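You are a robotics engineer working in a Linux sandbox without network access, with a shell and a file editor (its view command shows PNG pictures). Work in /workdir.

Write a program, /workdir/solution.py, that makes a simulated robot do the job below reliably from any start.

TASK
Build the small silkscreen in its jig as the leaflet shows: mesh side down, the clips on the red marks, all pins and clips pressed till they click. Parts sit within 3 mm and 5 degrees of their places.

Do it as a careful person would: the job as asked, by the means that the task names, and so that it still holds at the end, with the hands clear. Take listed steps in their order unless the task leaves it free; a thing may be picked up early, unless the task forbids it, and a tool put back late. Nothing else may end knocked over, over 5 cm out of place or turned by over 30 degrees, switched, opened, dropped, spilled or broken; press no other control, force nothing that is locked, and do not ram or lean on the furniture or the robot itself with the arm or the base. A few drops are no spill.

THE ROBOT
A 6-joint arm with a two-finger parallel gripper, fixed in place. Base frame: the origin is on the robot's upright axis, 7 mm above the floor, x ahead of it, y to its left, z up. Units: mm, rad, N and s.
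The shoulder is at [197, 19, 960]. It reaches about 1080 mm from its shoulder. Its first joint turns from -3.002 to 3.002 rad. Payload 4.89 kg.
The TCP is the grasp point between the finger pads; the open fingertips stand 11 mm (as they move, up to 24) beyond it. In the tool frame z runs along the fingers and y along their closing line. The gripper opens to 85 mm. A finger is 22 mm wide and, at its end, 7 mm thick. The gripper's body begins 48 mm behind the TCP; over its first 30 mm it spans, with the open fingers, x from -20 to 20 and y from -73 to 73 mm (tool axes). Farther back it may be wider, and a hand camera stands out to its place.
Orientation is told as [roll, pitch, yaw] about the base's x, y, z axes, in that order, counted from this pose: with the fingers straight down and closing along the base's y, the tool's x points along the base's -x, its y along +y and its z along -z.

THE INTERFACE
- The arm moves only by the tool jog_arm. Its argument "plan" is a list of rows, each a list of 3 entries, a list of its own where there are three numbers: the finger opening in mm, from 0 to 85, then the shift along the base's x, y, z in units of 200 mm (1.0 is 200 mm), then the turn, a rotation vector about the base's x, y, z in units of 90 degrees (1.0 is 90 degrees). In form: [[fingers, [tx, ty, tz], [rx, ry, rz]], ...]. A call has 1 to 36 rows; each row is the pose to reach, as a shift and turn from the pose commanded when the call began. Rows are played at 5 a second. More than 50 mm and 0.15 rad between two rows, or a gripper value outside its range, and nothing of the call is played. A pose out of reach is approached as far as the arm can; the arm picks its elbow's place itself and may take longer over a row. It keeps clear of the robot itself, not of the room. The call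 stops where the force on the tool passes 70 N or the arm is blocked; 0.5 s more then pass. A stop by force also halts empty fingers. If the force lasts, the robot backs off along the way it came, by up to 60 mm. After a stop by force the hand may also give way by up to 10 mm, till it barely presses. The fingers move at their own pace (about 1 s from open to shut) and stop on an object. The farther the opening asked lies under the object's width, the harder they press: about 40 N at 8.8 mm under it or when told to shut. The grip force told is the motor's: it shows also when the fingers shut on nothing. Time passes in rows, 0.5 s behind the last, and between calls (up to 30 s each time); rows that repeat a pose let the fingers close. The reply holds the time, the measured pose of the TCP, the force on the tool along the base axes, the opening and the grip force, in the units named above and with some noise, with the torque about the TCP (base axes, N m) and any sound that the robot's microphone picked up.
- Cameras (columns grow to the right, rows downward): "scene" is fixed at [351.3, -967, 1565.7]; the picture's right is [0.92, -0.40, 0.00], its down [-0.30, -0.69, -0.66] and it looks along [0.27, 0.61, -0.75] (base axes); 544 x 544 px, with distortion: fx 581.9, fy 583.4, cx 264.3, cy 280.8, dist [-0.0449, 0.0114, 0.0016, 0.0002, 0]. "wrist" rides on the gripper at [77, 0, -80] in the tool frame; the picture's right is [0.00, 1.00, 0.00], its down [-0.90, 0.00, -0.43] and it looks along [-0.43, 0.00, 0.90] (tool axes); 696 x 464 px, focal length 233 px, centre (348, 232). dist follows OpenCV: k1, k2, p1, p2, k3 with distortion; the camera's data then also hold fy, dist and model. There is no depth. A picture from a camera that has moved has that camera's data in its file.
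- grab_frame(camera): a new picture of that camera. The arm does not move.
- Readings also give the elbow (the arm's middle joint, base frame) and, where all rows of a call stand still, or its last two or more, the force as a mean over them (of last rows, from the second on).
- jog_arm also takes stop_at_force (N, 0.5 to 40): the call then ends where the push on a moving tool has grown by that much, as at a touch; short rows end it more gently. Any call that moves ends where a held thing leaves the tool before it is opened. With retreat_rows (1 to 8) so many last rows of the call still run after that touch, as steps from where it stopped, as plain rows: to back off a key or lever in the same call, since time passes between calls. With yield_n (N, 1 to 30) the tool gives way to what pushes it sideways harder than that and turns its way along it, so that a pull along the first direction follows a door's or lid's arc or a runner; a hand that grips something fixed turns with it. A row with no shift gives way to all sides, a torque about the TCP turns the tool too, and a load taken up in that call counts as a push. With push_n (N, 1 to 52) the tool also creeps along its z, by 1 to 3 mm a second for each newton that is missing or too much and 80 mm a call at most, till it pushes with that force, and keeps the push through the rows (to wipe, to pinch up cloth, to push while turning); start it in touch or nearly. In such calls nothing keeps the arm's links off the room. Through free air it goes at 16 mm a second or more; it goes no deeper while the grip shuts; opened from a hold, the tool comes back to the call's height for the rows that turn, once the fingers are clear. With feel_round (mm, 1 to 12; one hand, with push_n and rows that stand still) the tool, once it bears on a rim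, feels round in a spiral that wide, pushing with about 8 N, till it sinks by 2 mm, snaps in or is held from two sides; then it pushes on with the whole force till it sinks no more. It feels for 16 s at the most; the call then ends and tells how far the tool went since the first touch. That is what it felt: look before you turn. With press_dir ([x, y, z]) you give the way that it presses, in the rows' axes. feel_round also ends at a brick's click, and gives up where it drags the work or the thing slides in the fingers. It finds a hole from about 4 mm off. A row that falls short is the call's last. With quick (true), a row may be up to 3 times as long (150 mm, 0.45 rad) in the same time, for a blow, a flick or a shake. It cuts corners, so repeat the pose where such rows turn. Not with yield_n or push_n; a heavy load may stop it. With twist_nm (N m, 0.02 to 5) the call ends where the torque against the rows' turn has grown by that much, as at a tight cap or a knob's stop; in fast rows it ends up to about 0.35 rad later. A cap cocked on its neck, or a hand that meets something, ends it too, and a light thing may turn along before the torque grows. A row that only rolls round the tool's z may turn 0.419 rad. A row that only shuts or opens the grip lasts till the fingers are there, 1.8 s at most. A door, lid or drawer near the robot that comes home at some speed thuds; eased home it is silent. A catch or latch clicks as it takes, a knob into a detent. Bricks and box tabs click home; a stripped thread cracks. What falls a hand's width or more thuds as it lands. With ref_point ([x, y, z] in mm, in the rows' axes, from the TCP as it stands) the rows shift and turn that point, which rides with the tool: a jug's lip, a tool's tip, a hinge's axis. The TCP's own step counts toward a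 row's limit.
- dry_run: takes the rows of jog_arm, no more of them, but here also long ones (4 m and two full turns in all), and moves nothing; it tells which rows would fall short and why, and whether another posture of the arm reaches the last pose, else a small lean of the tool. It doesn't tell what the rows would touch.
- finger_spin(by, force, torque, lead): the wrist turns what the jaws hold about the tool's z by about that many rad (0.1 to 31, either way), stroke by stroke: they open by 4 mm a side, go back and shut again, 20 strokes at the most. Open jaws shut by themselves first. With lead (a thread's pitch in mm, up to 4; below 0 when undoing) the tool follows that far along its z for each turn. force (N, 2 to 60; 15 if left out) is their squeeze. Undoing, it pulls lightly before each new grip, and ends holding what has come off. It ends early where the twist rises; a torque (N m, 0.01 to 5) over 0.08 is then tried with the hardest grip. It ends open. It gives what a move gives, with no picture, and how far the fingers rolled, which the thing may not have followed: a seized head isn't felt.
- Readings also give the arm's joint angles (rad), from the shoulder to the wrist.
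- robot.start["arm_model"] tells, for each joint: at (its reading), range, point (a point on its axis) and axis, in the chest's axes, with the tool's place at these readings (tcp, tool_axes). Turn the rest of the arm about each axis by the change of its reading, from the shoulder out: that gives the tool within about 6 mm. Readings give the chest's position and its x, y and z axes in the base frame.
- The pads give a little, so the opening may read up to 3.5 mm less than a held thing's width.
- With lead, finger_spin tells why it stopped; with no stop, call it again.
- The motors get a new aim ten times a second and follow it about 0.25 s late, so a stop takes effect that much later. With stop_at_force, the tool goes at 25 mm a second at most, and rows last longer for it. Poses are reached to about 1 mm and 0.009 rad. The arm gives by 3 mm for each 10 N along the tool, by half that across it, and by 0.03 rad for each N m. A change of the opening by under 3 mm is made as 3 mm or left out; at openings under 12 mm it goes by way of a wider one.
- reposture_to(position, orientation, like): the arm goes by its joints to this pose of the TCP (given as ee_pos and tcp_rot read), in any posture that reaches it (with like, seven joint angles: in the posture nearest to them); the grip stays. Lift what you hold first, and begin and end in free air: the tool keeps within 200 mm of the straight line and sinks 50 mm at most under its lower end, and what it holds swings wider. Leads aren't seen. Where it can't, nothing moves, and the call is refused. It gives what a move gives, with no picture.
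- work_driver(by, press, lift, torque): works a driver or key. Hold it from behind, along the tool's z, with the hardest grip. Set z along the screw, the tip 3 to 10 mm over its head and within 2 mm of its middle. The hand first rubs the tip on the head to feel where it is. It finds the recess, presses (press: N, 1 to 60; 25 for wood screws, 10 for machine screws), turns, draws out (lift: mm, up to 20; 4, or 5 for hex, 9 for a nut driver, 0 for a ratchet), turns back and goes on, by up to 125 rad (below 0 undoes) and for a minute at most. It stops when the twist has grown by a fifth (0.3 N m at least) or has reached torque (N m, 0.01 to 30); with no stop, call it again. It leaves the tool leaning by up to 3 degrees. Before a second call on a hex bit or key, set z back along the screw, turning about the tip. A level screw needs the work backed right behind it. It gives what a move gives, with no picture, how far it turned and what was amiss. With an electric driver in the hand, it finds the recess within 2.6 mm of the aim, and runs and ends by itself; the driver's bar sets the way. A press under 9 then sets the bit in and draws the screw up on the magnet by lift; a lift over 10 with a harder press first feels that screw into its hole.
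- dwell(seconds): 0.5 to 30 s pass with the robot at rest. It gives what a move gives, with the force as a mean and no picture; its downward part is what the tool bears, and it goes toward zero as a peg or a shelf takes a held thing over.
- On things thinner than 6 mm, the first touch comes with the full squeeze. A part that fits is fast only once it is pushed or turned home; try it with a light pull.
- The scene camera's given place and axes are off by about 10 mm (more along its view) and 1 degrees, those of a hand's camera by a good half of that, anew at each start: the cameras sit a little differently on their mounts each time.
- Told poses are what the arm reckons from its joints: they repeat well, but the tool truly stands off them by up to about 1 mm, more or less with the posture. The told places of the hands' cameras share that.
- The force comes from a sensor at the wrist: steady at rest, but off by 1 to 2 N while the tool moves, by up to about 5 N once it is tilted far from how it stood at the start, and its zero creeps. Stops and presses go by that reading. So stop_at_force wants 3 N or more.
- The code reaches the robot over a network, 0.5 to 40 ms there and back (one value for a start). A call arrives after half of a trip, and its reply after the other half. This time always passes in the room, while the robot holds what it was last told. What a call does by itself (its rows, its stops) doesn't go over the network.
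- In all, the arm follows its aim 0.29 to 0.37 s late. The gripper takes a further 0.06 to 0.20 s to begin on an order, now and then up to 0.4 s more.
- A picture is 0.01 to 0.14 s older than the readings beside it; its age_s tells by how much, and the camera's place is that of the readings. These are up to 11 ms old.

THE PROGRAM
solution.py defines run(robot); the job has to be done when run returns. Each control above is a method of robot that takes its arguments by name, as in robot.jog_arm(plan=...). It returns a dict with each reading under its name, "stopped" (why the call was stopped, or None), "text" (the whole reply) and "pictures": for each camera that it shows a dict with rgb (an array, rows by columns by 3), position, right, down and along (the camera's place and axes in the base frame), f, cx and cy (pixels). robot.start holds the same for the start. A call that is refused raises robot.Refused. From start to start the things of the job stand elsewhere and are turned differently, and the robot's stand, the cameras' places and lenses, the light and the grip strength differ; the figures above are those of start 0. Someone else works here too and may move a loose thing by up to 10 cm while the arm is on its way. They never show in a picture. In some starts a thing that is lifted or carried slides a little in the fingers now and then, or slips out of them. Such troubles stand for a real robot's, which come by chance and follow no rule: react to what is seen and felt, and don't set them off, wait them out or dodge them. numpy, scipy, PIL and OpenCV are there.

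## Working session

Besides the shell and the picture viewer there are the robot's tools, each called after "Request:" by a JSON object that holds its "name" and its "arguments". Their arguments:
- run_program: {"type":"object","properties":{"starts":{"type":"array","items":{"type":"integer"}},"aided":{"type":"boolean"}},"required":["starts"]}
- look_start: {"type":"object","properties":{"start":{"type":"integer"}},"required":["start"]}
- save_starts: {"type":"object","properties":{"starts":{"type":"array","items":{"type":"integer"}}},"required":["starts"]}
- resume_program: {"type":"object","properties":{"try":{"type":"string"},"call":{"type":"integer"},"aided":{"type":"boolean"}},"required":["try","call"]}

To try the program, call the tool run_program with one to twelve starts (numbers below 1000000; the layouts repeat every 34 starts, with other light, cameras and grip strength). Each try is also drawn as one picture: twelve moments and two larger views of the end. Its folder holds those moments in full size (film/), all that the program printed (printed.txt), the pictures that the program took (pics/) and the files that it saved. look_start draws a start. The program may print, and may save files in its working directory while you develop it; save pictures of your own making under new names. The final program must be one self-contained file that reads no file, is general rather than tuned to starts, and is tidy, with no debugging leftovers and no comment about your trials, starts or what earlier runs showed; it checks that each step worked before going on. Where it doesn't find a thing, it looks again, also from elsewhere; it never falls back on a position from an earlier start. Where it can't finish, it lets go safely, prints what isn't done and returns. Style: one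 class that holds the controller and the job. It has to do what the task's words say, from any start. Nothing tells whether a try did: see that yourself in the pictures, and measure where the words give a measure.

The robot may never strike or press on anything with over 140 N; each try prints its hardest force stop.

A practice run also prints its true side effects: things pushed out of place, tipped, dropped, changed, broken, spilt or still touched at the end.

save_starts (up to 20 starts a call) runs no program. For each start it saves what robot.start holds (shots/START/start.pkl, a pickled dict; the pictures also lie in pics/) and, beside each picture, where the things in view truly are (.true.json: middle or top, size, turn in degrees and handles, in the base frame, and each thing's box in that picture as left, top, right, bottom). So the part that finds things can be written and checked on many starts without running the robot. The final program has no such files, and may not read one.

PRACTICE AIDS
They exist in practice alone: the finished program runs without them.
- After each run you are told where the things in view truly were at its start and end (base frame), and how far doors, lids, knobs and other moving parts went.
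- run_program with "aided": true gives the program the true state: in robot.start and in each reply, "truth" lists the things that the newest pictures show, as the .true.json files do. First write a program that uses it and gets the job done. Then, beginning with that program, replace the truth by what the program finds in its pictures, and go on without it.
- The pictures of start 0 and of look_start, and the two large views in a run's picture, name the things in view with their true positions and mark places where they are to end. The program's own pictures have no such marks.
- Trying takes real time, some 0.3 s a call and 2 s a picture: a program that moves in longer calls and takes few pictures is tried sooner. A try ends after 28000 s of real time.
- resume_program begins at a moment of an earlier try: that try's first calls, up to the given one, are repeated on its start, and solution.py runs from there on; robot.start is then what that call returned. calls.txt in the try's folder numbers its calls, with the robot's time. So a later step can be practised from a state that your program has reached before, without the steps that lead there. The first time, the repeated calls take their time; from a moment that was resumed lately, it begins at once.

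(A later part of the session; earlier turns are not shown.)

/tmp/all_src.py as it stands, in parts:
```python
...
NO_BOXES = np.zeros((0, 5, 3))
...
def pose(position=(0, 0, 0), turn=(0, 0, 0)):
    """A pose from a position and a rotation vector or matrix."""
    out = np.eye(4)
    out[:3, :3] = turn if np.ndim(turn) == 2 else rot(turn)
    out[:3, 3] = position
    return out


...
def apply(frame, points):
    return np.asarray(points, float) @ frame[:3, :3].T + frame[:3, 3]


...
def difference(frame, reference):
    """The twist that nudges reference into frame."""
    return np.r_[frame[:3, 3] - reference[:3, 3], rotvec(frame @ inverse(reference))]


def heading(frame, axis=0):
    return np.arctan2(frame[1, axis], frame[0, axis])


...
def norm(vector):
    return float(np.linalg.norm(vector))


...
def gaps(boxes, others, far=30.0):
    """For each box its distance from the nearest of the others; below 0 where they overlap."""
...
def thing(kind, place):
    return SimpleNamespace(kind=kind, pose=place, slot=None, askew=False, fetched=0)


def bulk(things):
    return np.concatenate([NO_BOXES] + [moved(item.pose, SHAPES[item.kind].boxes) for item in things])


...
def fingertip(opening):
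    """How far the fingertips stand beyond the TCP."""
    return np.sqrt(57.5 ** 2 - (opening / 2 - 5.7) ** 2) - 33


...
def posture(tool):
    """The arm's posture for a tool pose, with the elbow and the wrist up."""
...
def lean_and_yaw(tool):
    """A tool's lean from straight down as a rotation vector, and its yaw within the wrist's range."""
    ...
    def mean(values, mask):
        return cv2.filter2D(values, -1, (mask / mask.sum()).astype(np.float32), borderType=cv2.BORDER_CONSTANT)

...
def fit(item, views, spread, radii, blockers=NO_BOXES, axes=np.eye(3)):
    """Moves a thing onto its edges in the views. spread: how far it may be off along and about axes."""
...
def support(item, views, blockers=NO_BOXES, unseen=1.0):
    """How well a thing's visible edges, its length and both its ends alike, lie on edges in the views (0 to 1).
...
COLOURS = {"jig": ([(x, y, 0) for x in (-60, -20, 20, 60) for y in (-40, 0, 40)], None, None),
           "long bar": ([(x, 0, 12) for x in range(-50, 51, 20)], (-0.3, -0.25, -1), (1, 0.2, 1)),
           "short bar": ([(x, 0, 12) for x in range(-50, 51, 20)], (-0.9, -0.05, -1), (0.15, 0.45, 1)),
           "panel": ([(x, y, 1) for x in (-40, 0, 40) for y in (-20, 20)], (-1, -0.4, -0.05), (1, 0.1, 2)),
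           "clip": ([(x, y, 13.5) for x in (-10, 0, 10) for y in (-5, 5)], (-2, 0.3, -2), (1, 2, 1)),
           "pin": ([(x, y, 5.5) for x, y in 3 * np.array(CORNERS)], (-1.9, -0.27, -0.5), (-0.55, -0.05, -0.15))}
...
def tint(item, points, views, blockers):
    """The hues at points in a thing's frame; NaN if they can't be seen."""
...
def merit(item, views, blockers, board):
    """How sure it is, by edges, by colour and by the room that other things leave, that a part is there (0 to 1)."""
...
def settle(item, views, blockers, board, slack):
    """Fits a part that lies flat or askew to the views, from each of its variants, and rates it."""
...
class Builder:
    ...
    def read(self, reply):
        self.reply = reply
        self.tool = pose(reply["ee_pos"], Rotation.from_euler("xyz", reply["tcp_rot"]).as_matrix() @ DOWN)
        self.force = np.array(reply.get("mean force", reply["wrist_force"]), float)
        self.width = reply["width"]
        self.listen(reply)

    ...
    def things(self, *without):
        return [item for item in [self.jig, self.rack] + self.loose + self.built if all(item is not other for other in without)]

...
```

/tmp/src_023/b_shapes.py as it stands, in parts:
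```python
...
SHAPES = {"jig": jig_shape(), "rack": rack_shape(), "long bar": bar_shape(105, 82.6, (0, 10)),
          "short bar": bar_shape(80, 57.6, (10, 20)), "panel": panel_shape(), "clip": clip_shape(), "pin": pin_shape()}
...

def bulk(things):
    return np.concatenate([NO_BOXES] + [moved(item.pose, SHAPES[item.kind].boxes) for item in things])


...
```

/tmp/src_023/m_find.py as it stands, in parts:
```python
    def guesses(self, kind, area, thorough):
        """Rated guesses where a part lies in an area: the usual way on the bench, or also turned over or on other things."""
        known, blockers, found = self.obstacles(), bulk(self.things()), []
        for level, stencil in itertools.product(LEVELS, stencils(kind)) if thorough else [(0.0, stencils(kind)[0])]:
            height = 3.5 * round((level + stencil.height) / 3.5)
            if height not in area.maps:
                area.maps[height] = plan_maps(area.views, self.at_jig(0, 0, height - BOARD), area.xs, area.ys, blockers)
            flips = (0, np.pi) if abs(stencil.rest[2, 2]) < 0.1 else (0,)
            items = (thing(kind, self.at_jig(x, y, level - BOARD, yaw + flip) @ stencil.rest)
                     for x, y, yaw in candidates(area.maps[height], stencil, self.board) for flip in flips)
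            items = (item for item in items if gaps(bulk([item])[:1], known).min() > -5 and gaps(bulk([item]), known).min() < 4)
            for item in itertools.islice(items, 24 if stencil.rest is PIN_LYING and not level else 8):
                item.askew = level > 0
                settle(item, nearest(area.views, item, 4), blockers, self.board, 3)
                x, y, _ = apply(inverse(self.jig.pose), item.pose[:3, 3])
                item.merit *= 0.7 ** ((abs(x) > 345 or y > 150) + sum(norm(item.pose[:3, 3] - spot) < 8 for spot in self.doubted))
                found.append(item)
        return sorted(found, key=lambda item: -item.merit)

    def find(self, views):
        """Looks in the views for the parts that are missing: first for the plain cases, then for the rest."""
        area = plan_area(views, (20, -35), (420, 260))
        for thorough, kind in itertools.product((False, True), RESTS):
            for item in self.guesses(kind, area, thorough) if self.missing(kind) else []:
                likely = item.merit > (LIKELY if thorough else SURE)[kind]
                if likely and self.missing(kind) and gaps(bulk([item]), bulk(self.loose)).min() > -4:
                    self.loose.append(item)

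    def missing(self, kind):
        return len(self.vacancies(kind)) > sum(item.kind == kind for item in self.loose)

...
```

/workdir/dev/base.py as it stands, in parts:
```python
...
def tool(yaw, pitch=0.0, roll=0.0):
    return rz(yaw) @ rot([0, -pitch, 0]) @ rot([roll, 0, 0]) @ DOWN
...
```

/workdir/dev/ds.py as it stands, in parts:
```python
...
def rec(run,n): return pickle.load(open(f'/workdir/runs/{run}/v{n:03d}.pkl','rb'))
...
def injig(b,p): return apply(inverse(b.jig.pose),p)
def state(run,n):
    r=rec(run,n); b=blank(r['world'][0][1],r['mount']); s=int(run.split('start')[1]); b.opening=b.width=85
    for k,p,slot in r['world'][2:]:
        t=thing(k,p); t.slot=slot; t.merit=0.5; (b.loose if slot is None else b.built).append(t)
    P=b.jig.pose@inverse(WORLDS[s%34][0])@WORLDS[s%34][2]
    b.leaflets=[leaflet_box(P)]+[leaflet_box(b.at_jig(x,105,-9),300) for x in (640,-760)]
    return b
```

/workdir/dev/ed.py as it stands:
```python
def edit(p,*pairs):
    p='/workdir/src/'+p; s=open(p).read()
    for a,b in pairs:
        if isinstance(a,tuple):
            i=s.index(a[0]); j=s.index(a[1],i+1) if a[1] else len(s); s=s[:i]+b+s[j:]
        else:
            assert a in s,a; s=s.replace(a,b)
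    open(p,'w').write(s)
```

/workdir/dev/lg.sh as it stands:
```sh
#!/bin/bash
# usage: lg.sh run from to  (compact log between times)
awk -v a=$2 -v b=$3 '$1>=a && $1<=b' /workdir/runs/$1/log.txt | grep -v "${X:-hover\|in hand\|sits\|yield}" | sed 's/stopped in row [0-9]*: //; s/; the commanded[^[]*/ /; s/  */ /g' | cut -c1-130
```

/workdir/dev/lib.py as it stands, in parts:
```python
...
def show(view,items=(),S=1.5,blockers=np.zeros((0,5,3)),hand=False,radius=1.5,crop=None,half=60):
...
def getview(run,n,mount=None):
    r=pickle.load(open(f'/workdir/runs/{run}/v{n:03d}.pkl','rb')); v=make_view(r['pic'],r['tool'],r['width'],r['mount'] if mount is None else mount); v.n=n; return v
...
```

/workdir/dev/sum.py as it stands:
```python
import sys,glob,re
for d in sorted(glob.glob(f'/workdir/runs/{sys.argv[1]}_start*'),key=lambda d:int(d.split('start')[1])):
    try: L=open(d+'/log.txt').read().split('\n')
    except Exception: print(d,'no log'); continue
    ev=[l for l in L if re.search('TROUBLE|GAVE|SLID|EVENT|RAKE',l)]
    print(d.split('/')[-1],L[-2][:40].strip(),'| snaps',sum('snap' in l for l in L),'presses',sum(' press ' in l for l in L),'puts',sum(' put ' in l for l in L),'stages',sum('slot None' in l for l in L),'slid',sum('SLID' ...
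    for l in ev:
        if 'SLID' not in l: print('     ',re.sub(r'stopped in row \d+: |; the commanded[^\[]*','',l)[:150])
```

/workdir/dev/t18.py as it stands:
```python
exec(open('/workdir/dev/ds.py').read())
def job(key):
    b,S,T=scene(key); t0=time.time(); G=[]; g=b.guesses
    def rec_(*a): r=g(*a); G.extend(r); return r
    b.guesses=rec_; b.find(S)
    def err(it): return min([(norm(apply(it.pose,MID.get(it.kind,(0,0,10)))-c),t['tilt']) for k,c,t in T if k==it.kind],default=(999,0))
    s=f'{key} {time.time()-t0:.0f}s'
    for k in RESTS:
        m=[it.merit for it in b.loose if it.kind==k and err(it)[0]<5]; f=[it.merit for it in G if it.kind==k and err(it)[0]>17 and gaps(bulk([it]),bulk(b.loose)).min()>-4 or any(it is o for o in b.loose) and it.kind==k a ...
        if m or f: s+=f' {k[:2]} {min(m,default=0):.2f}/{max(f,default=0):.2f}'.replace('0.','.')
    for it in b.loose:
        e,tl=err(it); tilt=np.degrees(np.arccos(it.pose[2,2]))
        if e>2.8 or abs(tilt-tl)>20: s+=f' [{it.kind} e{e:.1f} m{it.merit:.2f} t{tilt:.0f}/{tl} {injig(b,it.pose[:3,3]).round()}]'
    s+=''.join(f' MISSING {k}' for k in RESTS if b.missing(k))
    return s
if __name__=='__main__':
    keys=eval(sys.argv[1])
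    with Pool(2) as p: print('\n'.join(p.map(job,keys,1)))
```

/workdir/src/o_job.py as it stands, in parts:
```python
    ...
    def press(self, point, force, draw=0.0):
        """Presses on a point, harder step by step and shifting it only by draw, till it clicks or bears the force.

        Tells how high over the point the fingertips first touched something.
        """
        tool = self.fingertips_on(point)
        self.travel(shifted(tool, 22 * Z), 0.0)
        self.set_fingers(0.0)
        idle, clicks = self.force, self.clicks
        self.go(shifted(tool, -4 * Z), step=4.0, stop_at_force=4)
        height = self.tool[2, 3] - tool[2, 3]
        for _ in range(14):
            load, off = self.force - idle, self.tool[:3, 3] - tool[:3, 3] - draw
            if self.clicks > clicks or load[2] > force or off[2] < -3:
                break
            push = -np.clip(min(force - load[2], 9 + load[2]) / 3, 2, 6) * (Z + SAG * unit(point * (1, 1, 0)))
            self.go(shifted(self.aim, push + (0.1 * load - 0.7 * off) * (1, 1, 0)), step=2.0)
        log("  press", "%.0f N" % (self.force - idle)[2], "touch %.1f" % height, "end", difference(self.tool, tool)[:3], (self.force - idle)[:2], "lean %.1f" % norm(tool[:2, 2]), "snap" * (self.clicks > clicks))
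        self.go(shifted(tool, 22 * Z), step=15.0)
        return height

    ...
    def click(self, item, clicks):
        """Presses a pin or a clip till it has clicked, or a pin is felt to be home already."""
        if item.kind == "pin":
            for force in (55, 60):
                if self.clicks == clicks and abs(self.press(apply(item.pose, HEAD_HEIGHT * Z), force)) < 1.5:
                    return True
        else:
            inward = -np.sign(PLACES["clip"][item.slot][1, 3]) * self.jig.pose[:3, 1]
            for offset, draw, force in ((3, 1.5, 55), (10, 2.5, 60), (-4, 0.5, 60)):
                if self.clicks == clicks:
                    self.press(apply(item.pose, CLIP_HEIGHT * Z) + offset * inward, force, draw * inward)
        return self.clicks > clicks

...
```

```bash
cd /workdir && python - <<'EOF'
exec(open('/workdir/dev/ed.py').read())
edit('o_job.py',
('self.tool[:3, 3] - tool[:3, 3] - draw','apply(self.tool - tool, fingertip(0) * Z) - draw'),
('((3, 1.5, 55), (10, 2.5, 60), (-4, 0.5, 60))','((3, 0.9, 50), (10, 2.0, 55), (-4, -0.3, 60))'))
EOF
cat > dev/t36.py <<'EOF'
exec(open('/workdir/dev/ds.py').read())
I=[]
for run,n,kind in eval(sys.argv[1]):
    b=state(run,n); v=getview(run,n); b.board=tint(b.jig,COLOURS['jig'][0],[getview(run,k,b.mount) for k in range(5,16)],NO_BOXES)
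    it=min((i for i in b.loose if i.kind==kind),key=lambda i:norm(i.pose[:3,3]-v.tool[:3,3])); B=bulk(b.things(it)); s0=support(it,[v],B)
    fit(it,[v],(1,1,.2,.003,.003,.02),(3,2,1.5),B)
    print(run,n,'support %.2f %.2f %.2f'%(s0,support(it,[v],B),support(it,[v],B,0)),tint(it,COLOURS[kind][0],[v],B)-b.board)
    I.append(show(v,[it],4,B,True,crop=it.pose[:3,3],half=60))
cv2.imwrite('/workdir/view/a.png',np.hstack(I))
EOF
python dev/t36.py "[('028_start45',72,'clip'),('028_start45',73,'clip'),('028_start86',92,'clip')]"
```

```text
028_start45 72 support 0.36 0.71 0.71 [-0.335  0.732 -0.198]
028_start45 73 support 0.57 0.62 0.62 [-0.285  0.677 -0.214]
028_start86 92 support 0.07 0.14 0.14 [-0.294 -0.043  0.183]
```

View /workdir/view/a.png

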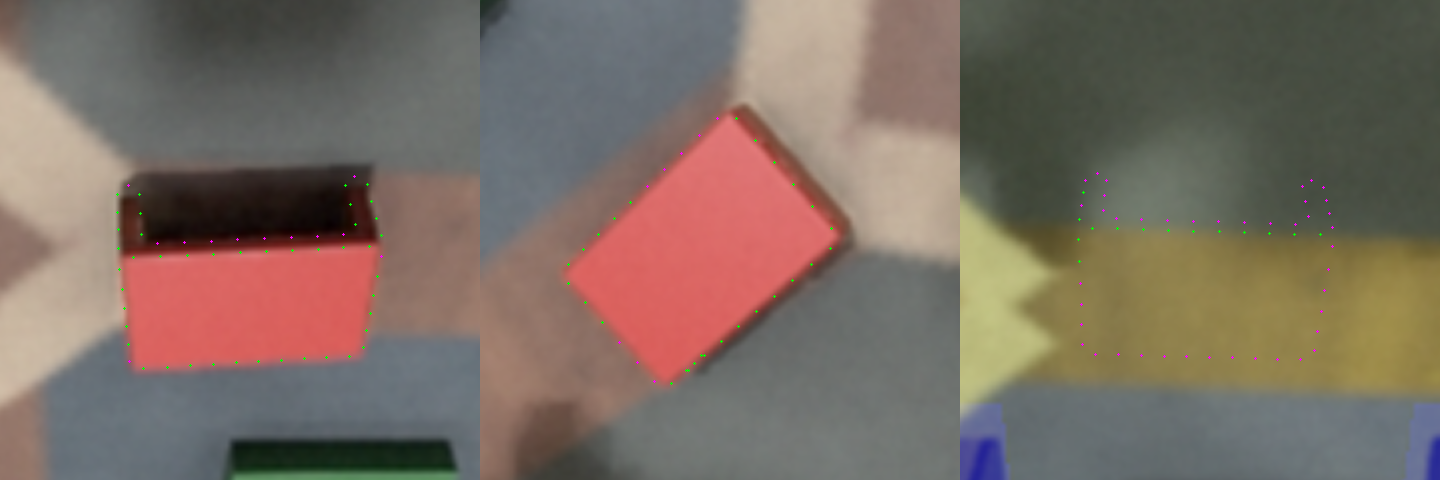

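```bash
cd /workdir && cat > dev/t37.py <<'EOF'
exec(open('/workdir/dev/ds.py').read())
run='028_start45'
b=state(run,73); V=[getview(run,72),getview(run,73)]; b.board=tint(b.jig,COLOURS['jig'][0],[getview(run,k,b.mount) for k in range(5,16)],NO_BOXES)
it=min((i for i in b.loose if i.kind=='clip'),key=lambda i:norm(i.pose[:3,3]-V[0].tool[:3,3])); B=bulk(b.things(it)); p=it.pose
print(merit(it,V,B,b.board),gaps(bulk([it]),B).min())
for vs in ([V[0]],[V[1]],V):
    o=thing('clip',p); settle(o,vs,B,b.board,6); print(o.merit,difference(o.pose,p),[support(o,[v]) for v in V])
for v,n in zip(V,(72,73)): print(posture(v.tool).stretch,posture(v.tool).roll,rec(run,n)['pic'].get('age_s'),rec(run,n)['t'],lean_and_yaw(v.tool))
print(difference(b.mount,np.eye(4)),[support(b.jig,[getview(run,k,b.mount)]) for k in range(5)])
EOF
python dev/t37.py; grep -h inspect runs/028_start45/log.txt | sed 's/  */ /g' | cut -c1-120
```

```text
0.3140817189775664 -3.459588467176072
0.5774834552782343 [ 0.204  0.406 -0.23  -0.012  0.001 -0.008] [0.7493333536956928, 0.46974734109834493]
0.5211684646816354 [ 0.3   -0.109 -0.87   0.001  0.007  0.006] [0.6276829059857844, 0.7234619341569415]
0.5529556210754496 [ 0.237 -0.034 -0.705 -0.013  0.003 -0.007] [0.7453403620395977, 0.6648060195512806]
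769.5307415248417 0.11054098284218784 0.023 522.3 (array([-0.411, -0.107,  0.   ]), np.float64(-1.5686895506817116))
783.8494943297438 -2.229702996896723 0.044 526.8 (array([-0.268, -0.075,  0.   ]), np.float64(0.7877001724287671))
[ 1.239  4.778 10.968 -0.001  0.001 -0.001] [0.8476441038111322, 0.8560447078962462, 0.6990211275905311, 0.797311702141261, 0.7515376229066322]
 95 inspect long bar [16, 17] merit 0.86 tilt 0.1 [-164.96 7.26 -8.67] T [-0.2 0.7 -0.5] tilt 0/0
 132 inspect long bar [22, 23] merit 0.85 tilt 0.1 [-246.79 44.45 -8.54] T [ 0. 0.3 -0.6] tilt 0/0
 169 inspect short bar [28, 29] merit 0.79 tilt 0.2 [-225.24 -142.53 -9.07] T [ 0.2 0.5 -0.1] tilt 0/0
 205 inspect short bar [34, 35] merit 0.77 tilt 0.2 [-289.26 -255.65 -8.8 ] T [-0.3 0.6 -0.4] tilt 0/0
 263 inspect pin [42, 43] merit 0.70 tilt 77.6 [ 112.97 -195.73 -1.2 ] T [ 0.2 -0.3 -0.2] tilt 76/78
 309 inspect pin [46, 47] merit 0.63 tilt 90.3 [ 169.43 -205. -0.8 ] T [ 0.1 0. -0.4] tilt 92/90
 364 inspect pin [50, 51] merit 0.63 tilt 76.6 [-268.81 -109.21 -1.44] T [-0. -0.3 0.1] tilt 76/77
 412 inspect pin [54, 55] merit 0.24 tilt 92.5 [-312.97 41.34 -0.71] T [-2.4 -4.3 -1.6] tilt 76/93
 492 inspect panel [66, 67] merit 0.88 tilt 0.1 [256.48 7.56 -8.32] T [ 0.2 -0.4 -0.9] tilt 0/0
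 527 inspect clip [72, 73] merit 0.09 tilt 1.5 [ 299.25 -193.24 -8.86] T [ 0.4 -0.4 -0.6] tilt 0/1
 606 inspect clip [91, 92] merit 0.74 tilt 0.4 [ -31.27 -124.97 -9.07] T [-0.3 0.2 -0.4] tilt 0/0
 632 inspect clip [94, 95] merit 0.75 tilt 0.1 [-280. -45.12 -9.51] T [0.5 0.6 0. ] tilt 0/0
 672 inspect clip [98, 99] merit 0.72 tilt 0.6 [ 106.86 -112.44 -8.57] T [ 0.2 -0.1 -0.9] tilt 0/1
 712 inspect clip [102, 103] merit 0.75 tilt 0.9 [ 46.86 -222.79 -8.64] T [-0.5 0.2 -0.8] tilt 0/1
 750 inspect clip [106, 107] merit 0.71 tilt 1.9 [ 299.27 -193.2 -8.92] T [ 0.3 -0.3 -0.6] tilt 0/2
```

```bash
cd /workdir && cat >> dev/t37.py <<'EOF'
for i in b.loose: print(i.kind,injig(b,i.pose[:3,3]),i.pose[2,2],heading(i.pose))
EOF
python dev/t37.py | tail -4; head -1 runs/028_start45/log.txt;  X=zzz dev/lg.sh 028_start45 215 250; X=zzz dev/lg.sh 028_start45 410 430; grep -B3 -A1 "press 0 N" runs/028_start61/log.txt
```

```text
clip [ 299.872 -193.276   -8.953] 0.9998334170598279 0.0008178160969428606
clip [ 106.854 -112.556   -8.558] 0.999982742244421 -1.5025764275143443
clip [ -30.947 -124.894   -8.691] 0.9999793904268561 -1.0847626267467698
clip [ 298.533 -193.747   -7.586] 0.9983004984806948 0.00290609153832042
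  56 found lo 0.88 lo 0.86 sh 0.84 sh 0.80 cl 0.74 cl 0.63 cl 0.63 pi 0.65 pi 0.57 pi 0.54 pa 0.87 cl 0.50 pi 0.33 missing [] 5 15
 218 in hand 37 [ 0.74 -0.08 0.14] -0.01 sure 0.82 w 22.0 T [ 0.3 0. -0.6] tilt 0/0
 221 put (0, 0) short 5.9 [-0.3 0.3 -0.2]
 234 sits [38, 39] [94.15 2.19 6.33] [ 2.27 2.27 10.34 10.34] support 0.81
 245 press 11 N touch -0.2 end [ 0.06 -0.14 -0.38] [ 0.91 -0.57] lean 0.1
 412 inspect pin [54, 55] merit 0.24 tilt 92.5 [-312.97 41.34 -0.71] T [-2.4 -4.3 -1.6] tilt 76/93
 412 round merit 0.66 tilt 76.4 [-308.09 39.64 -1.22] T [-0. 0.3 -0.1] tilt 76/76
 412 way cost 3.1 slot 0 lean 48/28 cam high 32 32
 420 hover 56 [ 0.18 0.52 -0.05] support 0.45
 424 shut short -0.2 15.5 38.1
 430 in hand 57 [0. 0. 0.06] 0.00 sure 0.71 w 15.5 T [ 0.8 -0.4 -0.7] tilt 3/0
 106   SLID
 110   put (0, 0) short 2.4 [ 0.2 -1.8  2.2]
 122   sits [20, 21] [-1.14 69.57  3.94] [1.32 1.32 6.55 6.55] support 0.85
 126   press 0 N touch -4.5 end [ 0.32 -0.13 -4.45] [ 0.17 -0.32] lean 0.0
 135   sits [22, 23] [ 0.29 69.2   0.43] [0.38 0.38 0.48 0.48] support 0.88
```

```bash
cd /workdir && python - <<'EOF'
exec(open('/workdir/dev/ed.py').read())
edit('b_shapes.py',('def bulk(things)','''def middle_of(item):
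    return apply(item.pose, SHAPES[item.kind].edges[:, 0].mean(axis=0))


def bulk(things)'''))
edit('m_find.py',
('''        return sorted(found, key=lambda item: -item.merit)
''','''        return sorted(filter(self.is_new, found), key=lambda item: -item.merit)

    def is_new(self, item):
        """Whether a guess is none of the parts that are known already."""
        return all(norm(middle_of(item) - middle_of(other)) > 12 for other in self.things() if other.kind == item.kind)
'''),
('if likely and self.missing(kind) and gaps','if likely and self.missing(kind) and self.is_new(item) and gaps'))
EOF
python dev/t18.py "[('028_start%d'%s,5,15) for s in (45,42)]"; dev/mk.sh dev/log.py
```

```text
('028_start45', 5, 15) 121s pa .63/.07 lo .56/.00 sh .46/.26 cl .38/.25 pi .32/.26
('028_start42', 5, 15) 43s pa .73/.05 lo .68/.00 sh .64/.10 cl .44/.22 pi .43/.28
1571 solution.py
```

Request:
{"name": "run_program", "arguments": {"starts": [94,102,103,104,105,106,108,111,112,114,115,117], "aided": true}}

```text
start 94: the program ran to its end; ended at 763 s after 409 calls; force stops 0; side effects: none; picture: runs/029_start94/film.png
truly, at the start (base frame, mm): long frame bar middle [753.0, -300.0, 745.0], turned 8.0 degrees; short frame bar middle [520.0, -136.0, 745.0], turned 116.0 degrees; long frame bar middle [756.0, -244.0, 745.0], turned 4.0 degrees; short frame bar middle [600.0, -223.0, 745.0], turned -82.0 degrees; yellow mesh panel middle [811.0, -663.0, 746.0], turned 1.0 degrees; corner pin middle [549.0, -403.0, 742.0], turned 146.0 degrees; corner pin middle [867.0, -160.0, 743.0], turned 110.0 degrees; corner pin middle [550.0, -363.0, 742.0], turned 79.0 degrees; corner pin middle [623.0, -336.0, 742.0], turned -100.0 degrees; red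 frame clip middle [595.0, -757.0, 743.0], turned 74.0 degrees; red frame clip middle [635.0, -632.0, 743.0], turned 105.0 degrees; red frame clip middle [559.0, -542.0, 743.0], turned 1.0 degrees; red frame clip middle [600.0, -687.0, 743.0], turned -131.0 degrees
truly, at the end (base frame, mm): long frame bar middle [838.0, -439.0, 755.0], turned 94.0 degrees; short frame bar middle [776.0, -538.0, 754.0], turned 4.0 degrees; long frame bar middle [700.0, -449.0, 755.0], turned -86.0 degrees; short frame bar middle [763.0, -350.0, 754.0], turned 4.0 degrees; yellow mesh panel middle [769.0, -443.0, 755.0], turned -86.0 degrees; corner pin middle [844.0, -532.0, 761.0], turned 95.0 degrees; corner pin middle [831.0, -345.0, 761.0], turned 56.0 degrees; corner pin middle [707.0, -543.0, 761.0], turned -131.0 degrees; corner pin middle [694.0, -355.0, 761.0], turned 133.0 degrees; red frame clip middle [831.0, -399.0, 760.0], turned 94.0 degrees; red frame clip middle [700.0, -408.0, 760.0], turned -86.0 degrees; red frame clip middle [706.0, -488.0, 760.0], turned 94.0 degrees; red frame clip middle [837.0, -479.0, 760.0], turned 94.0 degrees; silkscreen leaflet middle [1036.0, -424.0, 868.0], turned -75.0 degrees
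The silkscreen is built.

start 102: the program ran to its end; ended at 704 s after 402 calls; force stops 0; side effects: none; picture: runs/029_start102/film.png
truly, at the start (base frame, mm): long frame bar middle [687.0, -241.0, 743.0], turned -1.0 degrees; short frame bar middle [470.0, -180.0, 743.0], turned -83.0 degrees; long frame bar middle [541.0, -200.0, 743.0], turned 96.0 degrees; short frame bar middle [724.0, -95.0, 743.0], turned -162.0 degrees; yellow mesh panel middle [739.0, -644.0, 743.0], turned -86.0 degrees; corner pin middle [493.0, -485.0, 740.0], turned 90.0 degrees; corner pin middle [490.0, -292.0, 741.0], turned 164.0 degrees; corner pin middle [634.0, -189.0, 740.0], turned -22.0 degrees; corner pin middle [558.0, -518.0, 740.0], turned 99.0 degrees; red frame clip middle [509.0, -599.0, 741.0], turned -42.0 degrees; red frame clip middle [578.0, -451.0, 741.0], turned -140.0 degrees; red frame clip middle [541.0, -676.0, 741.0], turned 50.0 degrees; red frame clip middle [621.0, -587.0, 741.0], turned -82.0 degrees; green pilot lens middle [606.0, 163.0, 759.0], turned -85.0 degrees; brass thumb nut middle [537.0, 126.0, 741.0], turned -85.0 degrees; red fuse carrier middle [603.0, 203.0, 754.0], turned -85.0 degrees
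truly, at the end (base frame, mm): long frame bar middle [764.0, -389.0, 752.0], turned -85.0 degrees; short frame bar middle [702.0, -488.0, 752.0], turned 5.0 degrees; long frame bar middle [626.0, -400.0, 752.0], turned 95.0 degrees; short frame bar middle [687.0, -301.0, 752.0], turned -175.0 degrees; yellow mesh panel middle [695.0, -394.0, 752.0], turned 95.0 degrees; corner pin middle [634.0, -494.0, 759.0], turned -121.0 degrees; corner pin middle [618.0, -307.0, 759.0], turned 158.0 degrees; corner pin middle [771.0, -483.0, 759.0], turned 55.0 degrees; corner pin middle [756.0, -295.0, 759.0], turned 60.0 degrees; red frame clip middle [764.0, -429.0, 758.0], turned -85.0 degrees; red frame clip middle [633.0, -440.0, 758.0], turned -86.0 degrees; red frame clip middle [627.0, -360.0, 758.0], turned 95.0 degrees; red frame clip middle [757.0, -349.0, 758.0], turned -85.0 degrees; silkscreen leaflet middle [927.0, -388.0, 866.0], turned -84.0 degrees
The silkscreen is built.

start 103: the program ran to its end; ended at 686 s after 379 calls; force stops 0; side effects: none; picture: runs/029_start103/film.png
truly, at the start (base frame, mm): long frame bar middle [343.0, 587.0, 749.0], turned 81.0 degrees; short frame bar middle [283.0, 359.0, 749.0], turned 179.0 degrees; long frame bar middle [514.0, 694.0, 749.0], turned -176.0 degrees; short frame bar middle [234.0, 479.0, 749.0], turned 88.0 degrees; yellow mesh panel middle [721.0, 597.0, 749.0], turned 87.0 degrees; corner pin middle [701.0, 428.0, 746.0], turned -120.0 degrees; corner pin middle [748.0, 421.0, 747.0], turned -123.0 degrees; corner pin middle [323.0, 441.0, 746.0], turned 69.0 degrees; corner pin middle [603.0, 382.0, 747.0], turned -147.0 degrees; red frame clip middle [825.0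, 434.0, 747.0], turned -22.0 degrees; red frame clip middle [827.0, 649.0, 747.0], turned 22.0 degrees; red frame clip middle [646.0, 440.0, 747.0], turned 136.0 degrees; red frame clip middle [409.0, 368.0, 747.0], turned -164.0 degrees; green pilot lens middle [-51.0, 516.0, 765.0], turned 2.0 degrees; red fuse carrier middle [-91.0, 515.0, 760.0], turned 2.0 degrees; brass thumb nut middle [-17.0, 446.0, 747.0], turned 2.0 degrees
truly, at the end (base frame, mm): long frame bar middle [513.0, 514.0, 758.0], turned 3.0 degrees; short frame bar middle [416.0, 579.0, 758.0], turned 93.0 degrees; long frame bar middle [507.0, 652.0, 758.0], turned -177.0 degrees; short frame bar middle [604.0, 587.0, 758.0], turned 93.0 degrees; yellow mesh panel middle [509.0, 584.0, 758.0], turned 3.0 degrees; corner pin middle [607.0, 518.0, 765.0], turned -57.0 degrees; corner pin middle [419.0, 510.0, 765.0], turned -142.0 degrees; corner pin middle [601.0, 656.0, 765.0], turned -42.0 degrees; corner pin middle [413.0, 648.0, 765.0], turned 147.0 degrees; red frame clip middle [552.0, 520.0, 764.0], turned 2.0 degrees; red frame clip middle [466.0, 647.0, 764.0], turned 2.0 degrees; red frame clip middle [546.0, 651.0, 764.0], turned -178.0 degrees; red frame clip middle [472.0, 516.0, 764.0], turned -177.0 degrees; silkscreen leaflet middle [571.0, 839.0, 872.0], turned 5.0 degrees
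The silkscreen is built.

start 104: the program ran to its end; ended at 845 s after 472 calls; force stops 0; side effects: none; picture: runs/029_start104/film.png
truly, at the start (base frame, mm): long frame bar middle [599.0, -405.0, 740.0], turned -8.0 degrees; short frame bar middle [452.0, -283.0, 740.0], turned 73.0 degrees; long frame bar middle [613.0, -332.0, 740.0], turned 2.0 degrees; short frame bar middle [391.0, -317.0, 740.0], turned -95.0 degrees; yellow mesh panel middle [588.0, -799.0, 740.0], turned -9.0 degrees; corner pin middle [422.0, -656.0, 738.0], turned -2.0 degrees; corner pin middle [477.0, -603.0, 737.0], turned 20.0 degrees; corner pin middle [609.0, -438.0, 737.0], turned 89.0 degrees; corner pin middle [438.0, -700.0, 737.0], turned -167.0 degrees; red frame clip middle [462.0, -753.0, 738.0], turned -43.0 degrees; red frame clip middle [481.0, -465.0, 738.0], turned 125.0 degrees; red frame clip middle [362.0, -700.0, 738.0], turned -9.0 degrees; red frame clip middle [386.0, -836.0, 738.0], turned -164.0 degrees
truly, at the end (base frame, mm): long frame bar middle [661.0, -580.0, 749.0], turned -96.0 degrees; short frame bar middle [584.0, -668.0, 749.0], turned -5.0 degrees; long frame bar middle [524.0, -568.0, 749.0], turned -96.0 degrees; short frame bar middle [602.0, -480.0, 749.0], turned -5.0 degrees; yellow mesh panel middle [592.0, -574.0, 749.0], turned 84.0 degrees; corner pin middle [515.0, -661.0, 756.0], turned -131.0 degrees; corner pin middle [533.0, -474.0, 756.0], turned 126.0 degrees; corner pin middle [652.0, -674.0, 756.0], turned 104.0 degrees; corner pin middle [670.0, -487.0, 756.0], turned 36.0 degrees; red frame clip middle [653.0, -620.0, 755.0], turned -96.0 degrees; red frame clip middle [661.0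, -541.0, 755.0], turned 85.0 degrees; red frame clip middle [523.0, -607.0, 755.0], turned 84.0 degrees; red frame clip middle [531.0, -528.0, 755.0], turned 84.0 degrees; silkscreen leaflet middle [850.0, -674.0, 863.0], turned -86.0 degrees; framed glass middle [731.0, -130.0, 736.0], turned -5.0 degrees
The silkscreen is built.

start 105: the program ran to its end; ended at 678 s after 381 calls; force stops 0; side effects: none; picture: runs/029_start105/film.png
truly, at the start (base frame, mm): long frame bar middle [673.0, -376.0, 757.0], turned 10.0 degrees; short frame bar middle [389.0, -322.0, 757.0], turned -103.0 degrees; long frame bar middle [714.0, -289.0, 757.0], turned -164.0 degrees; short frame bar middle [460.0, -357.0, 757.0], turned -95.0 degrees; yellow mesh panel middle [654.0, -779.0, 757.0], turned -92.0 degrees; corner pin middle [385.0, -445.0, 754.0], turned 49.0 degrees; corner pin middle [479.0, -803.0, 755.0], turned 133.0 degrees; corner pin middle [388.0, -676.0, 754.0], turned -177.0 degrees; corner pin middle [527.0, -299.0, 754.0], turned 77.0 degrees; red frame clip middle [397.0, -566.0, 755.0], turned 12.0 degrees; red frame clip middle [431.0, -828.0, 755.0], turned -21.0 degrees; red frame clip middle [508.0, -699.0, 755.0], turned 45.0 degrees; red frame clip middle [556.0, -790.0, 755.0], turned -2.0 degrees
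truly, at the end (base frame, mm): long frame bar middle [542.0, -559.0, 766.0], turned -88.0 degrees; short frame bar middle [608.0, -463.0, 766.0], turned -178.0 degrees; long frame bar middle [679.0, -555.0, 766.0], turned 92.0 degrees; short frame bar middle [613.0, -651.0, 766.0], turned -178.0 degrees; yellow mesh panel middle [610.0, -556.0, 766.0], turned -88.0 degrees; corner pin middle [682.0, -649.0, 772.0], turned 177.0 degrees; corner pin middle [677.0, -461.0, 772.0], turned 36.0 degrees; corner pin middle [539.0, -466.0, 772.0], turned 135.0 degrees; corner pin middle [544.0, -653.0, 772.0], turned -137.0 degrees; red frame clip middle [545.0, -598.0, 772.0], turned 92.0 degrees; red frame clip middle [677.0, -595.0, 772.0], turned -88.0 degrees; red frame clip middle [543.0, -518.0, 772.0], turned 92.0 degrees; red frame clip middle [674.0, -515.0, 772.0], turned -88.0 degrees; silkscreen leaflet middle [850.0, -657.0, 880.0], turned -92.0 degrees; worn rubber middle [631.0, -948.0, 751.0], turned 2.0 degrees
The silkscreen is built.

start 106: the program ran to its end; ended at 800 s after 438 calls; force stops 0; side effects: none; picture: runs/029_start106/film.png
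truly, at the start (base frame, mm): long frame bar middle [617.0, -370.0, 741.0], turned 7.0 degrees; short frame bar middle [413.0, -337.0, 741.0], turned -82.0 degrees; long frame bar middle [628.0, -310.0, 741.0], turned 5.0 degrees; short frame bar middle [463.0, -300.0, 741.0], turned -76.0 degrees; yellow mesh panel middle [690.0, -747.0, 742.0], turned 3.0 degrees; corner pin middle [489.0, -648.0, 738.0], turned -156.0 degrees; corner pin middle [637.0, -221.0, 739.0], turned 101.0 degrees; corner pin middle [544.0, -595.0, 743.0], turned 157.0 degrees; corner pin middle [390.0, -491.0, 738.0], turned -146.0 degrees; red frame clip middle [440.0, -676.0, 739.0], turned 79.0 degrees; red frame clip middle [549.0, -750.0, 739.0], turned 143.0 degrees; red frame clip middle [500.0, -695.0, 739.0], turned 145.0 degrees; red frame clip middle [562.0, -858.0, 739.0], turned -86.0 degrees; brass thumb nut middle [476.0, 3.0, 739.0], turned -85.0 degrees; green pilot lens middle [545.0, 41.0, 757.0], turned -85.0 degrees; framed glass middle [692.0, -55.0, 737.0], turned 5.0 degrees
truly, at the end (base frame, mm): long frame bar middle [707.0, -511.0, 751.0], turned -85.0 degrees; short frame bar middle [630.0, -423.0, 750.0], turned 5.0 degrees; long frame bar middle [570.0, -522.0, 751.0], turned -85.0 degrees; short frame bar middle [647.0, -610.0, 750.0], turned 5.0 degrees; yellow mesh panel middle [639.0, -517.0, 751.0], turned -85.0 degrees; corner pin middle [562.0, -429.0, 757.0], turned 177.0 degrees; corner pin middle [699.0, -417.0, 757.0], turned 68.0 degrees; corner pin middle [715.0, -604.0, 757.0], turned 114.0 degrees; corner pin middle [578.0, -616.0, 757.0], turned -128.0 degrees; red frame clip middle [701.0, -471.0, 756.0], turned 96.0 degrees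; red frame clip middle [577.0, -562.0, 756.0], turned 95.0 degrees; red frame clip middle [708.0, -551.0, 756.0], turned 95.0 degrees; red frame clip middle [570.0, -482.0, 756.0], turned -85.0 degrees; silkscreen leaflet middle [894.0, -442.0, 864.0], turned -91.0 degrees
The silkscreen is built.

start 108: the program ran to its end; ended at 2272 s after 893 calls; force stops 0; side effects: none; picture: runs/029_start108/film.png
truly, at the start (base frame, mm): long frame bar middle [189.0, 569.0, 752.0], turned -92.0 degrees; short frame bar middle [365.0, 348.0, 752.0], turned -169.0 degrees; long frame bar middle [248.0, 576.0, 752.0], turned 91.0 degrees; short frame bar middle [248.0, 409.0, 752.0], turned -3.0 degrees; yellow mesh panel middle [700.0, 611.0, 753.0], turned 75.0 degrees; corner pin middle [598.0, 649.0, 749.0], turned 29.0 degrees; corner pin middle [632.0, 424.0, 750.0], turned 157.0 degrees; corner pin middle [307.0, 695.0, 749.0], turned 112.0 degrees; corner pin middle [296.0, 464.0, 749.0], turned -36.0 degrees; red frame clip middle [777.0, 461.0, 750.0], turned -155.0 degrees; red frame clip middle [316.0, 591.0, 750.0], turned 154.0 degrees; red frame clip middle [700.0, 393.0, 750.0], turned 141.0 degrees; red frame clip middle [571.0, 358.0, 750.0], turned 133.0 degrees; brass thumb nut middle [-65.0, 450.0, 750.0], turned 1.0 degrees; green pilot lens middle [-98.0, 521.0, 768.0], turned 1.0 degrees; framed glass middle [8.0, 661.0, 748.0], turned 91.0 degrees
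truly, at the end (base frame, mm): long frame bar middle [464.0, 642.0, 762.0], turned -179.0 degrees; short frame bar middle [370.0, 571.0, 761.0], turned -89.0 degrees; long frame bar middle [466.0, 504.0, 762.0], turned 1.0 degrees; short frame bar middle [559.0, 574.0, 761.0], turned -89.0 degrees; yellow mesh panel middle [700.0, 611.0, 753.0], turned 75.0 degrees; corner pin middle [372.0, 502.0, 768.0], turned 163.0 degrees; corner pin middle [558.0, 643.0, 768.0], turned -55.0 degrees; corner pin middle [560.0, 505.0, 768.0], turned -49.0 degrees; red frame clip middle [777.0, 461.0, 750.0], turned -155.0 degrees; red frame clip middle [316.0, 591.0, 750.0], turned 154.0 degrees; red frame clip middle [700.0, 393.0, 750.0], turned 141.0 degrees; red frame clip middle [571.0, 358.0, 750.0], turned 133.0 degrees; worn rubber middle [856.0, 589.0, 747.0], turned 91.0 degrees; new rubber middle [917.0, 414.0, 747.0], turned 1.0 degrees; long squeegee middle [1049.0, 595.0, 771.0], turned 1.0 degrees; silkscreen leaflet middle [423.0, 860.0, 875.0], turned 6.0 degrees
Not done: panel, clip, clip, clip, clip still to be fitted (no progress).

start 111: the program ran to its end; ended at 766 s after 426 calls; force stops 0; side effects: none; picture: runs/029_start111/film.png
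truly, at the start (base frame, mm): long frame bar middle [674.0, -381.0, 750.0], turned 8.0 degrees; short frame bar middle [470.0, -319.0, 750.0], turned -89.0 degrees; long frame bar middle [723.0, -280.0, 750.0], turned 168.0 degrees; short frame bar middle [536.0, -332.0, 750.0], turned -90.0 degrees; yellow mesh panel middle [691.0, -738.0, 750.0], turned -179.0 degrees; corner pin middle [504.0, -728.0, 747.0], turned -39.0 degrees; corner pin middle [419.0, -320.0, 748.0], turned -155.0 degrees; corner pin middle [517.0, -532.0, 748.0], turned 21.0 degrees; corner pin middle [434.0, -688.0, 747.0], turned -162.0 degrees; red frame clip middle [428.0, -516.0, 748.0], turned -74.0 degrees; red frame clip middle [555.0, -730.0, 748.0], turned 157.0 degrees; red frame clip middle [458.0, -848.0, 748.0], turned -139.0 degrees; red frame clip middle [529.0, -620.0, 748.0], turned 4.0 degrees
truly, at the end (base frame, mm): long frame bar middle [722.0, -555.0, 759.0], turned -92.0 degrees; short frame bar middle [657.0, -458.0, 759.0], turned -2.0 degrees; long frame bar middle [584.0, -550.0, 759.0], turned 88.0 degrees; short frame bar middle [649.0, -646.0, 759.0], turned -2.0 degrees; yellow mesh panel middle [654.0, -552.0, 759.0], turned -92.0 degrees; corner pin middle [588.0, -456.0, 766.0], turned 137.0 degrees; corner pin middle [580.0, -643.0, 766.0], turned -128.0 degrees; corner pin middle [718.0, -649.0, 766.0], turned -54.0 degrees; corner pin middle [726.0, -461.0, 766.0], turned 38.0 degrees; red frame clip middle [587.0, -589.0, 765.0], turned -92.0 degrees; red frame clip middle [721.0, -515.0, 765.0], turned 88.0 degrees; red frame clip middle [590.0, -509.0, 765.0], turned -92.0 degrees; red frame clip middle [718.0, -595.0, 765.0], turned 87.0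 degrees; silkscreen leaflet middle [934.0, -623.0, 873.0], turned -99.0 degrees; worn rubber middle [648.0, -943.0, 745.0], turned -2.0 degrees
The silkscreen is built.

start 112: the program ran to its end; ended at 766 s after 420 calls; force stops 0; side effects: none; picture: runs/029_start112/film.png
truly, at the start (base frame, mm): long frame bar middle [709.0, -331.0, 744.0], turned 3.0 degrees; short frame bar middle [660.0, -185.0, 744.0], turned -171.0 degrees; long frame bar middle [689.0, -280.0, 744.0], turned 5.0 degrees; short frame bar middle [538.0, -293.0, 744.0], turned -96.0 degrees; yellow mesh panel middle [717.0, -714.0, 744.0], turned -14.0 degrees; corner pin middle [486.0, -537.0, 741.0], turned -165.0 degrees; corner pin middle [589.0, -247.0, 742.0], turned -91.0 degrees; corner pin middle [567.0, -743.0, 741.0], turned -68.0 degrees; corner pin middle [736.0, -231.0, 741.0], turned -47.0 degrees; red frame clip middle [491.0, -674.0, 741.0], turned 138.0 degrees; red frame clip middle [569.0, -641.0, 741.0], turned -14.0 degrees; red frame clip middle [579.0, -440.0, 741.0], turned -86.0 degrees; red frame clip middle [581.0, -519.0, 741.0], turned -34.0 degrees
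truly, at the end (base frame, mm): long frame bar middle [631.0, -503.0, 753.0], turned -85.0 degrees; short frame bar middle [708.0, -590.0, 753.0], turned -175.0 degrees; long frame bar middle [769.0, -491.0, 753.0], turned -85.0 degrees; short frame bar middle [692.0, -403.0, 753.0], turned -175.0 degrees; yellow mesh panel middle [700.0, -496.0, 753.0], turned -85.0 degrees; corner pin middle [623.0, -409.0, 759.0], turned 130.0 degrees; corner pin middle [761.0, -398.0, 759.0], turned 26.0 degrees; corner pin middle [777.0, -585.0, 759.0], turned -154.0 degrees; corner pin middle [639.0, -596.0, 759.0], turned -120.0 degrees; red frame clip middle [638.0, -541.0, 758.0], turned 95.0 degrees; red frame clip middle [762.0, -450.0, 758.0], turned -85.0 degrees; red frame clip middle [631.0, -462.0, 758.0], turned 95.0 degrees; red frame clip middle [769.0, -530.0, 758.0], turned -85.0 degrees; silkscreen leaflet middle [953.0, -574.0, 866.0], turned -78.0 degrees; worn rubber middle [742.0, -886.0, 738.0], turned 5.0 degrees
The silkscreen is built.

start 114: the program ran to its end; ended at 693 s after 395 calls; force stops 0; side effects: none; picture: runs/029_start114/film.png
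truly, at the start (base frame, mm): long frame bar middle [439.0, 547.0, 742.0], turned 97.0 degrees; short frame bar middle [287.0, 335.0, 742.0], turned 168.0 degrees; long frame bar middle [330.0, 533.0, 742.0], turned -57.0 degrees; short frame bar middle [377.0, 404.0, 742.0], turned 0.0 degrees; yellow mesh panel middle [827.0, 605.0, 742.0], turned 30.0 degrees; corner pin middle [680.0, 432.0, 739.0], turned 123.0 degrees; corner pin middle [494.0, 429.0, 740.0], turned 67.0 degrees; corner pin middle [594.0, 334.0, 739.0], turned 59.0 degrees; corner pin middle [503.0, 331.0, 739.0], turned -47.0 degrees; red frame clip middle [789.0, 422.0, 740.0], turned 46.0 degrees; red frame clip middle [860.0, 337.0, 740.0], turned -11.0 degrees; red frame clip middle [773.0, 355.0, 740.0], turned -119.0 degrees; red frame clip middle [868.0, 462.0, 740.0], turned 46.0 degrees
truly, at the end (base frame, mm): long frame bar middle [597.0, 481.0, 751.0], turned 0.0 degrees; short frame bar middle [504.0, 551.0, 751.0], turned 89.0 degrees; long frame bar middle [599.0, 619.0, 751.0], turned 180.0 degrees; short frame bar middle [692.0, 549.0, 751.0], turned 90.0 degrees; yellow mesh panel middle [598.0, 550.0, 751.0], turned 179.0 degrees; corner pin middle [691.0, 480.0, 758.0], turned -47.0 degrees; corner pin middle [503.0, 482.0, 758.0], turned -154.0 degrees; corner pin middle [505.0, 620.0, 758.0], turned 134.0 degrees; corner pin middle [693.0, 618.0, 758.0], turned -166.0 degrees; red frame clip middle [557.0, 485.0, 757.0], turned 0.0 degrees; red frame clip middle [558.0, 616.0, 757.0], turned 0.0 degrees; red frame clip middle [638.0, 615.0, 757.0], turned 179.0 degrees; red frame clip middle [637.0, 484.0, 757.0], turned -1.0 degrees; silkscreen leaflet middle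 [605.0, 829.0, 865.0], turned 3.0 degrees
The silkscreen is built.

start 115: the program ran to its end; ended at 896 s after 519 calls; force stops 0; side effects: none; picture: runs/029_start115/film.png
truly, at the start (base frame, mm): long frame bar middle [283.0, 552.0, 755.0], turned 89.0 degrees; short frame bar middle [419.0, 324.0, 755.0], turned 162.0 degrees; long frame bar middle [231.0, 553.0, 755.0], turned 89.0 degrees; short frame bar middle [221.0, 385.0, 755.0], turned -162.0 degrees; yellow mesh panel middle [716.0, 532.0, 756.0], turned -79.0 degrees; corner pin middle [567.0, 388.0, 752.0], turned 54.0 degrees; corner pin middle [303.0, 597.0, 754.0], turned -176.0 degrees; corner pin middle [151.0, 587.0, 752.0], turned 133.0 degrees; corner pin middle [508.0, 427.0, 752.0], turned 66.0 degrees; red frame clip middle [625.0, 402.0, 753.0], turned 10.0 degrees; red frame clip middle [376.0, 425.0, 753.0], turned 105.0 degrees; red frame clip middle [740.0, 370.0, 753.0], turned -163.0 degrees; red frame clip middle [619.0, 323.0, 753.0], turned 151.0 degrees
truly, at the end (base frame, mm): long frame bar middle [449.0, 610.0, 765.0], turned -1.0 degrees; short frame bar middle [353.0, 543.0, 764.0], turned 89.0 degrees; long frame bar middle [446.0, 472.0, 765.0], turned -1.0 degrees; short frame bar middle [542.0, 539.0, 764.0], turned -91.0 degrees; yellow mesh panel middle [448.0, 541.0, 765.0], turned -1.0 degrees; corner pin middle [355.0, 612.0, 771.0], turned -172.0 degrees; corner pin middle [540.0, 470.0, 771.0], turned -147.0 degrees; corner pin middle [543.0, 608.0, 771.0], turned 132.0 degrees; corner pin middle [352.0, 474.0, 771.0], turned -136.0 degrees; red frame clip middle [409.0, 607.0, 770.0], turned -1.0 degrees; red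 frame clip middle [406.0, 476.0, 770.0], turned 179.0 degrees; red frame clip middle [486.0, 474.0, 770.0], turned 179.0 degrees; red frame clip middle [489.0, 606.0, 770.0], turned 178.0 degrees; silkscreen leaflet middle [425.0, 816.0, 878.0], turned 2.0 degrees
The silkscreen is built.

start 117: the program ran to its end; ended at 872 s after 493 calls; force stops 0; side effects: none; picture: runs/029_start117/film.png
truly, at the start (base frame, mm): long frame bar middle [624.0, -213.0, 756.0], turned 1.0 degrees; short frame bar middle [429.0, -267.0, 756.0], turned -82.0 degrees; long frame bar middle [650.0, -257.0, 756.0], turned 0.0 degrees; short frame bar middle [492.0, -278.0, 756.0], turned -90.0 degrees; yellow mesh panel middle [583.0, -715.0, 756.0], turned -3.0 degrees; corner pin middle [650.0, -308.0, 752.0], turned 87.0 degrees; corner pin middle [607.0, -361.0, 756.0], turned 107.0 degrees; corner pin middle [760.0, -507.0, 754.0], turned 160.0 degrees; corner pin middle [489.0, -445.0, 752.0], turned -103.0 degrees; red frame clip middle [397.0, -474.0, 753.0], turned -119.0 degrees; red frame clip middle [418.0, -709.0, 753.0], turned -59.0 degrees; red frame clip middle [446.0, -619.0, 753.0], turned 143.0 degrees; red frame clip middle [502.0, -500.0, 753.0], turned 91.0 degrees; brass thumb nut middle [493.0, 40.0, 753.0], turned -88.0 degrees; green pilot lens middle [564.0, 73.0, 771.0], turned -88.0 degrees; brass thumb nut middle [492.0, 96.0, 753.0], turned -88.0 degrees
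truly, at the end (base frame, mm): long frame bar middle [693.0, -486.0, 765.0], turned -88.0 degrees; short frame bar middle [621.0, -394.0, 765.0], turned -178.0 degrees; long frame bar middle [555.0, -491.0, 765.0], turned -88.0 degrees; short frame bar middle [628.0, -582.0, 765.0], turned -178.0 degrees; yellow mesh panel middle [624.0, -488.0, 765.0], turned -88.0 degrees; corner pin middle [552.0, -397.0, 771.0], turned 153.0 degrees; corner pin middle [696.0, -580.0, 771.0], turned 132.0 degrees; corner pin middle [690.0, -392.0, 771.0], turned -19.0 degrees; corner pin middle [559.0, -585.0, 771.0], turned -115.0 degrees; red frame clip middle [560.0, -530.0, 770.0], turned 91.0 degrees; red frame clip middle [689.0, -446.0, 770.0], turned -88.0 degrees; red frame clip middle [691.0, -526.0, 770.0], turned 92.0 degrees; red frame clip middle [558.0, -450.0, 770.0], turned -88.0 degrees; silkscreen leaflet middle [870.0, -520.0, 878.0], turned -85.0 degrees
The silkscreen is built.
```

```bash
cd /workdir && python dev/sum.py 029
```

```text
029_start94 763 DONE | snaps 8 presses 8 puts 14 stages 1 slid 1
029_start102 704 DONE | snaps 8 presses 8 puts 14 stages 1 slid 0
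029_start103 686 DONE | snaps 8 presses 8 puts 13 stages 0 slid 2
029_start104 845 DONE | snaps 8 presses 8 puts 17 stages 4 slid 1
       684 TROUBLE stopped on the way the held thing left the tool[-199.57  -74.47   69.42]
029_start105 678 DONE | snaps 8 presses 8 puts 13 stages 0 slid 0
029_start106 800 DONE | snaps 8 presses 8 puts 19 stages 2 slid 0
029_start108 2272 GAVE UP | snaps 4 presses 4 puts 9 stages 1 slid 2
       522   RAKE [ 0.53 45.3   0.22] None
       569   RAKE [ 0.39 45.06  0.34] None
       611   RAKE [-0.18 45.28 -0.48] None
       654   RAKE [-0.62 45.42 -0.01] None
       694   RAKE [-0.08 45.04 -0.09] None
       736   RAKE [-0.3  45.41 -0.29] None
       779   RAKE [ 0.21 45.33 -0.27] None
       828   RAKE [-0.3  45.51 -0.22] None
       870   RAKE [-0.53 45.11 -0.31] None
       913   RAKE [-0.21 44.84 -0.84] None
       961   RAKE [ 0.08 44.48  0.23] None
      1004   RAKE [-0.06 45.24  0.01] None
      1047   RAKE [ 0.38 44.84  0.36] None
      1096   RAKE [ 0.48 44.69  0.44] None
      1137   RAKE [ 0.17 44.8  -0.06] None
      1177   RAKE [-0.08 45.12 -0.12] None
      1218   RAKE [-0.38 45.16 -0.15] None
      1260   RAKE [ 0.03 44.57  0.11] None
      1302   RAKE [-0.35 44.98 -0.15] None
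      1344   RAKE [ 0.04 45.26  0.17] None
      1392   RAKE [ 0.14 44.48 -0.32] None
      1434   RAKE [-0.33 44.8  -0.25] None
      1482   RAKE [-0.11 44.45  0.14] None
      1524   RAKE [-0.16 44.78 -0.51] None
      1565   RAKE [-0.34 44.53  0.34] None
      1607   RAKE [ 0.02 44.75 -0.43] None
      1650   RAKE [ 0.19 45.02 -0.56] None
      1698   RAKE [ 0.18 44.54 -0.  ] None
      1739   RAKE [-0.2  44.98 -0.16] None
      1782   RAKE [-0.6  44.8  -0.31] None
      1825   RAKE [-0.01 44.77 -0.18] None
      1868   RAKE [-0.2  44.85 -0.19] None
      1916   RAKE [ 0.04 44.95 -0.38] None
      1960   RAKE [-0.27 45.15 -0.16] None
      2002   RAKE [ 0.24 44.65 -0.46] None
      2044   RAKE [-0.77 44.74  0.3 ] None
      2092   RAKE [-0.41 44.94  0.4 ] None
      2133   RAKE [-0.17 44.88  0.29] None
      2174   RAKE [-0.35 44.66  0.04] None
      2218   RAKE [-0.3  44.94  0.18] None
      2266   RAKE [-0.45 44.74  0.25] None
      2272 GAVE UP
029_start111 766 DONE | snaps 8 presses 8 puts 14 stages 1 slid 0
        99 TROUBLE a long bar was moved None [-171.55   14.55   59.82]
029_start112 766 DONE | snaps 8 presses 8 puts 15 stages 2 slid 2
029_start114 693 DONE | snaps 8 presses 8 puts 14 stages 1 slid 0
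029_start115 896 DONE | snaps 8 presses 10 puts 29 stages 2 slid 1
       472 TROUBLE a pin doesn't sit in its place None [-93.84  68.52  76.62]
029_start117 872 DONE | snaps 8 presses 8 puts 17 stages 5 slid 1
       457 TROUBLE the fingers missed a pin None [-138.15  -11.12   30.82]
```

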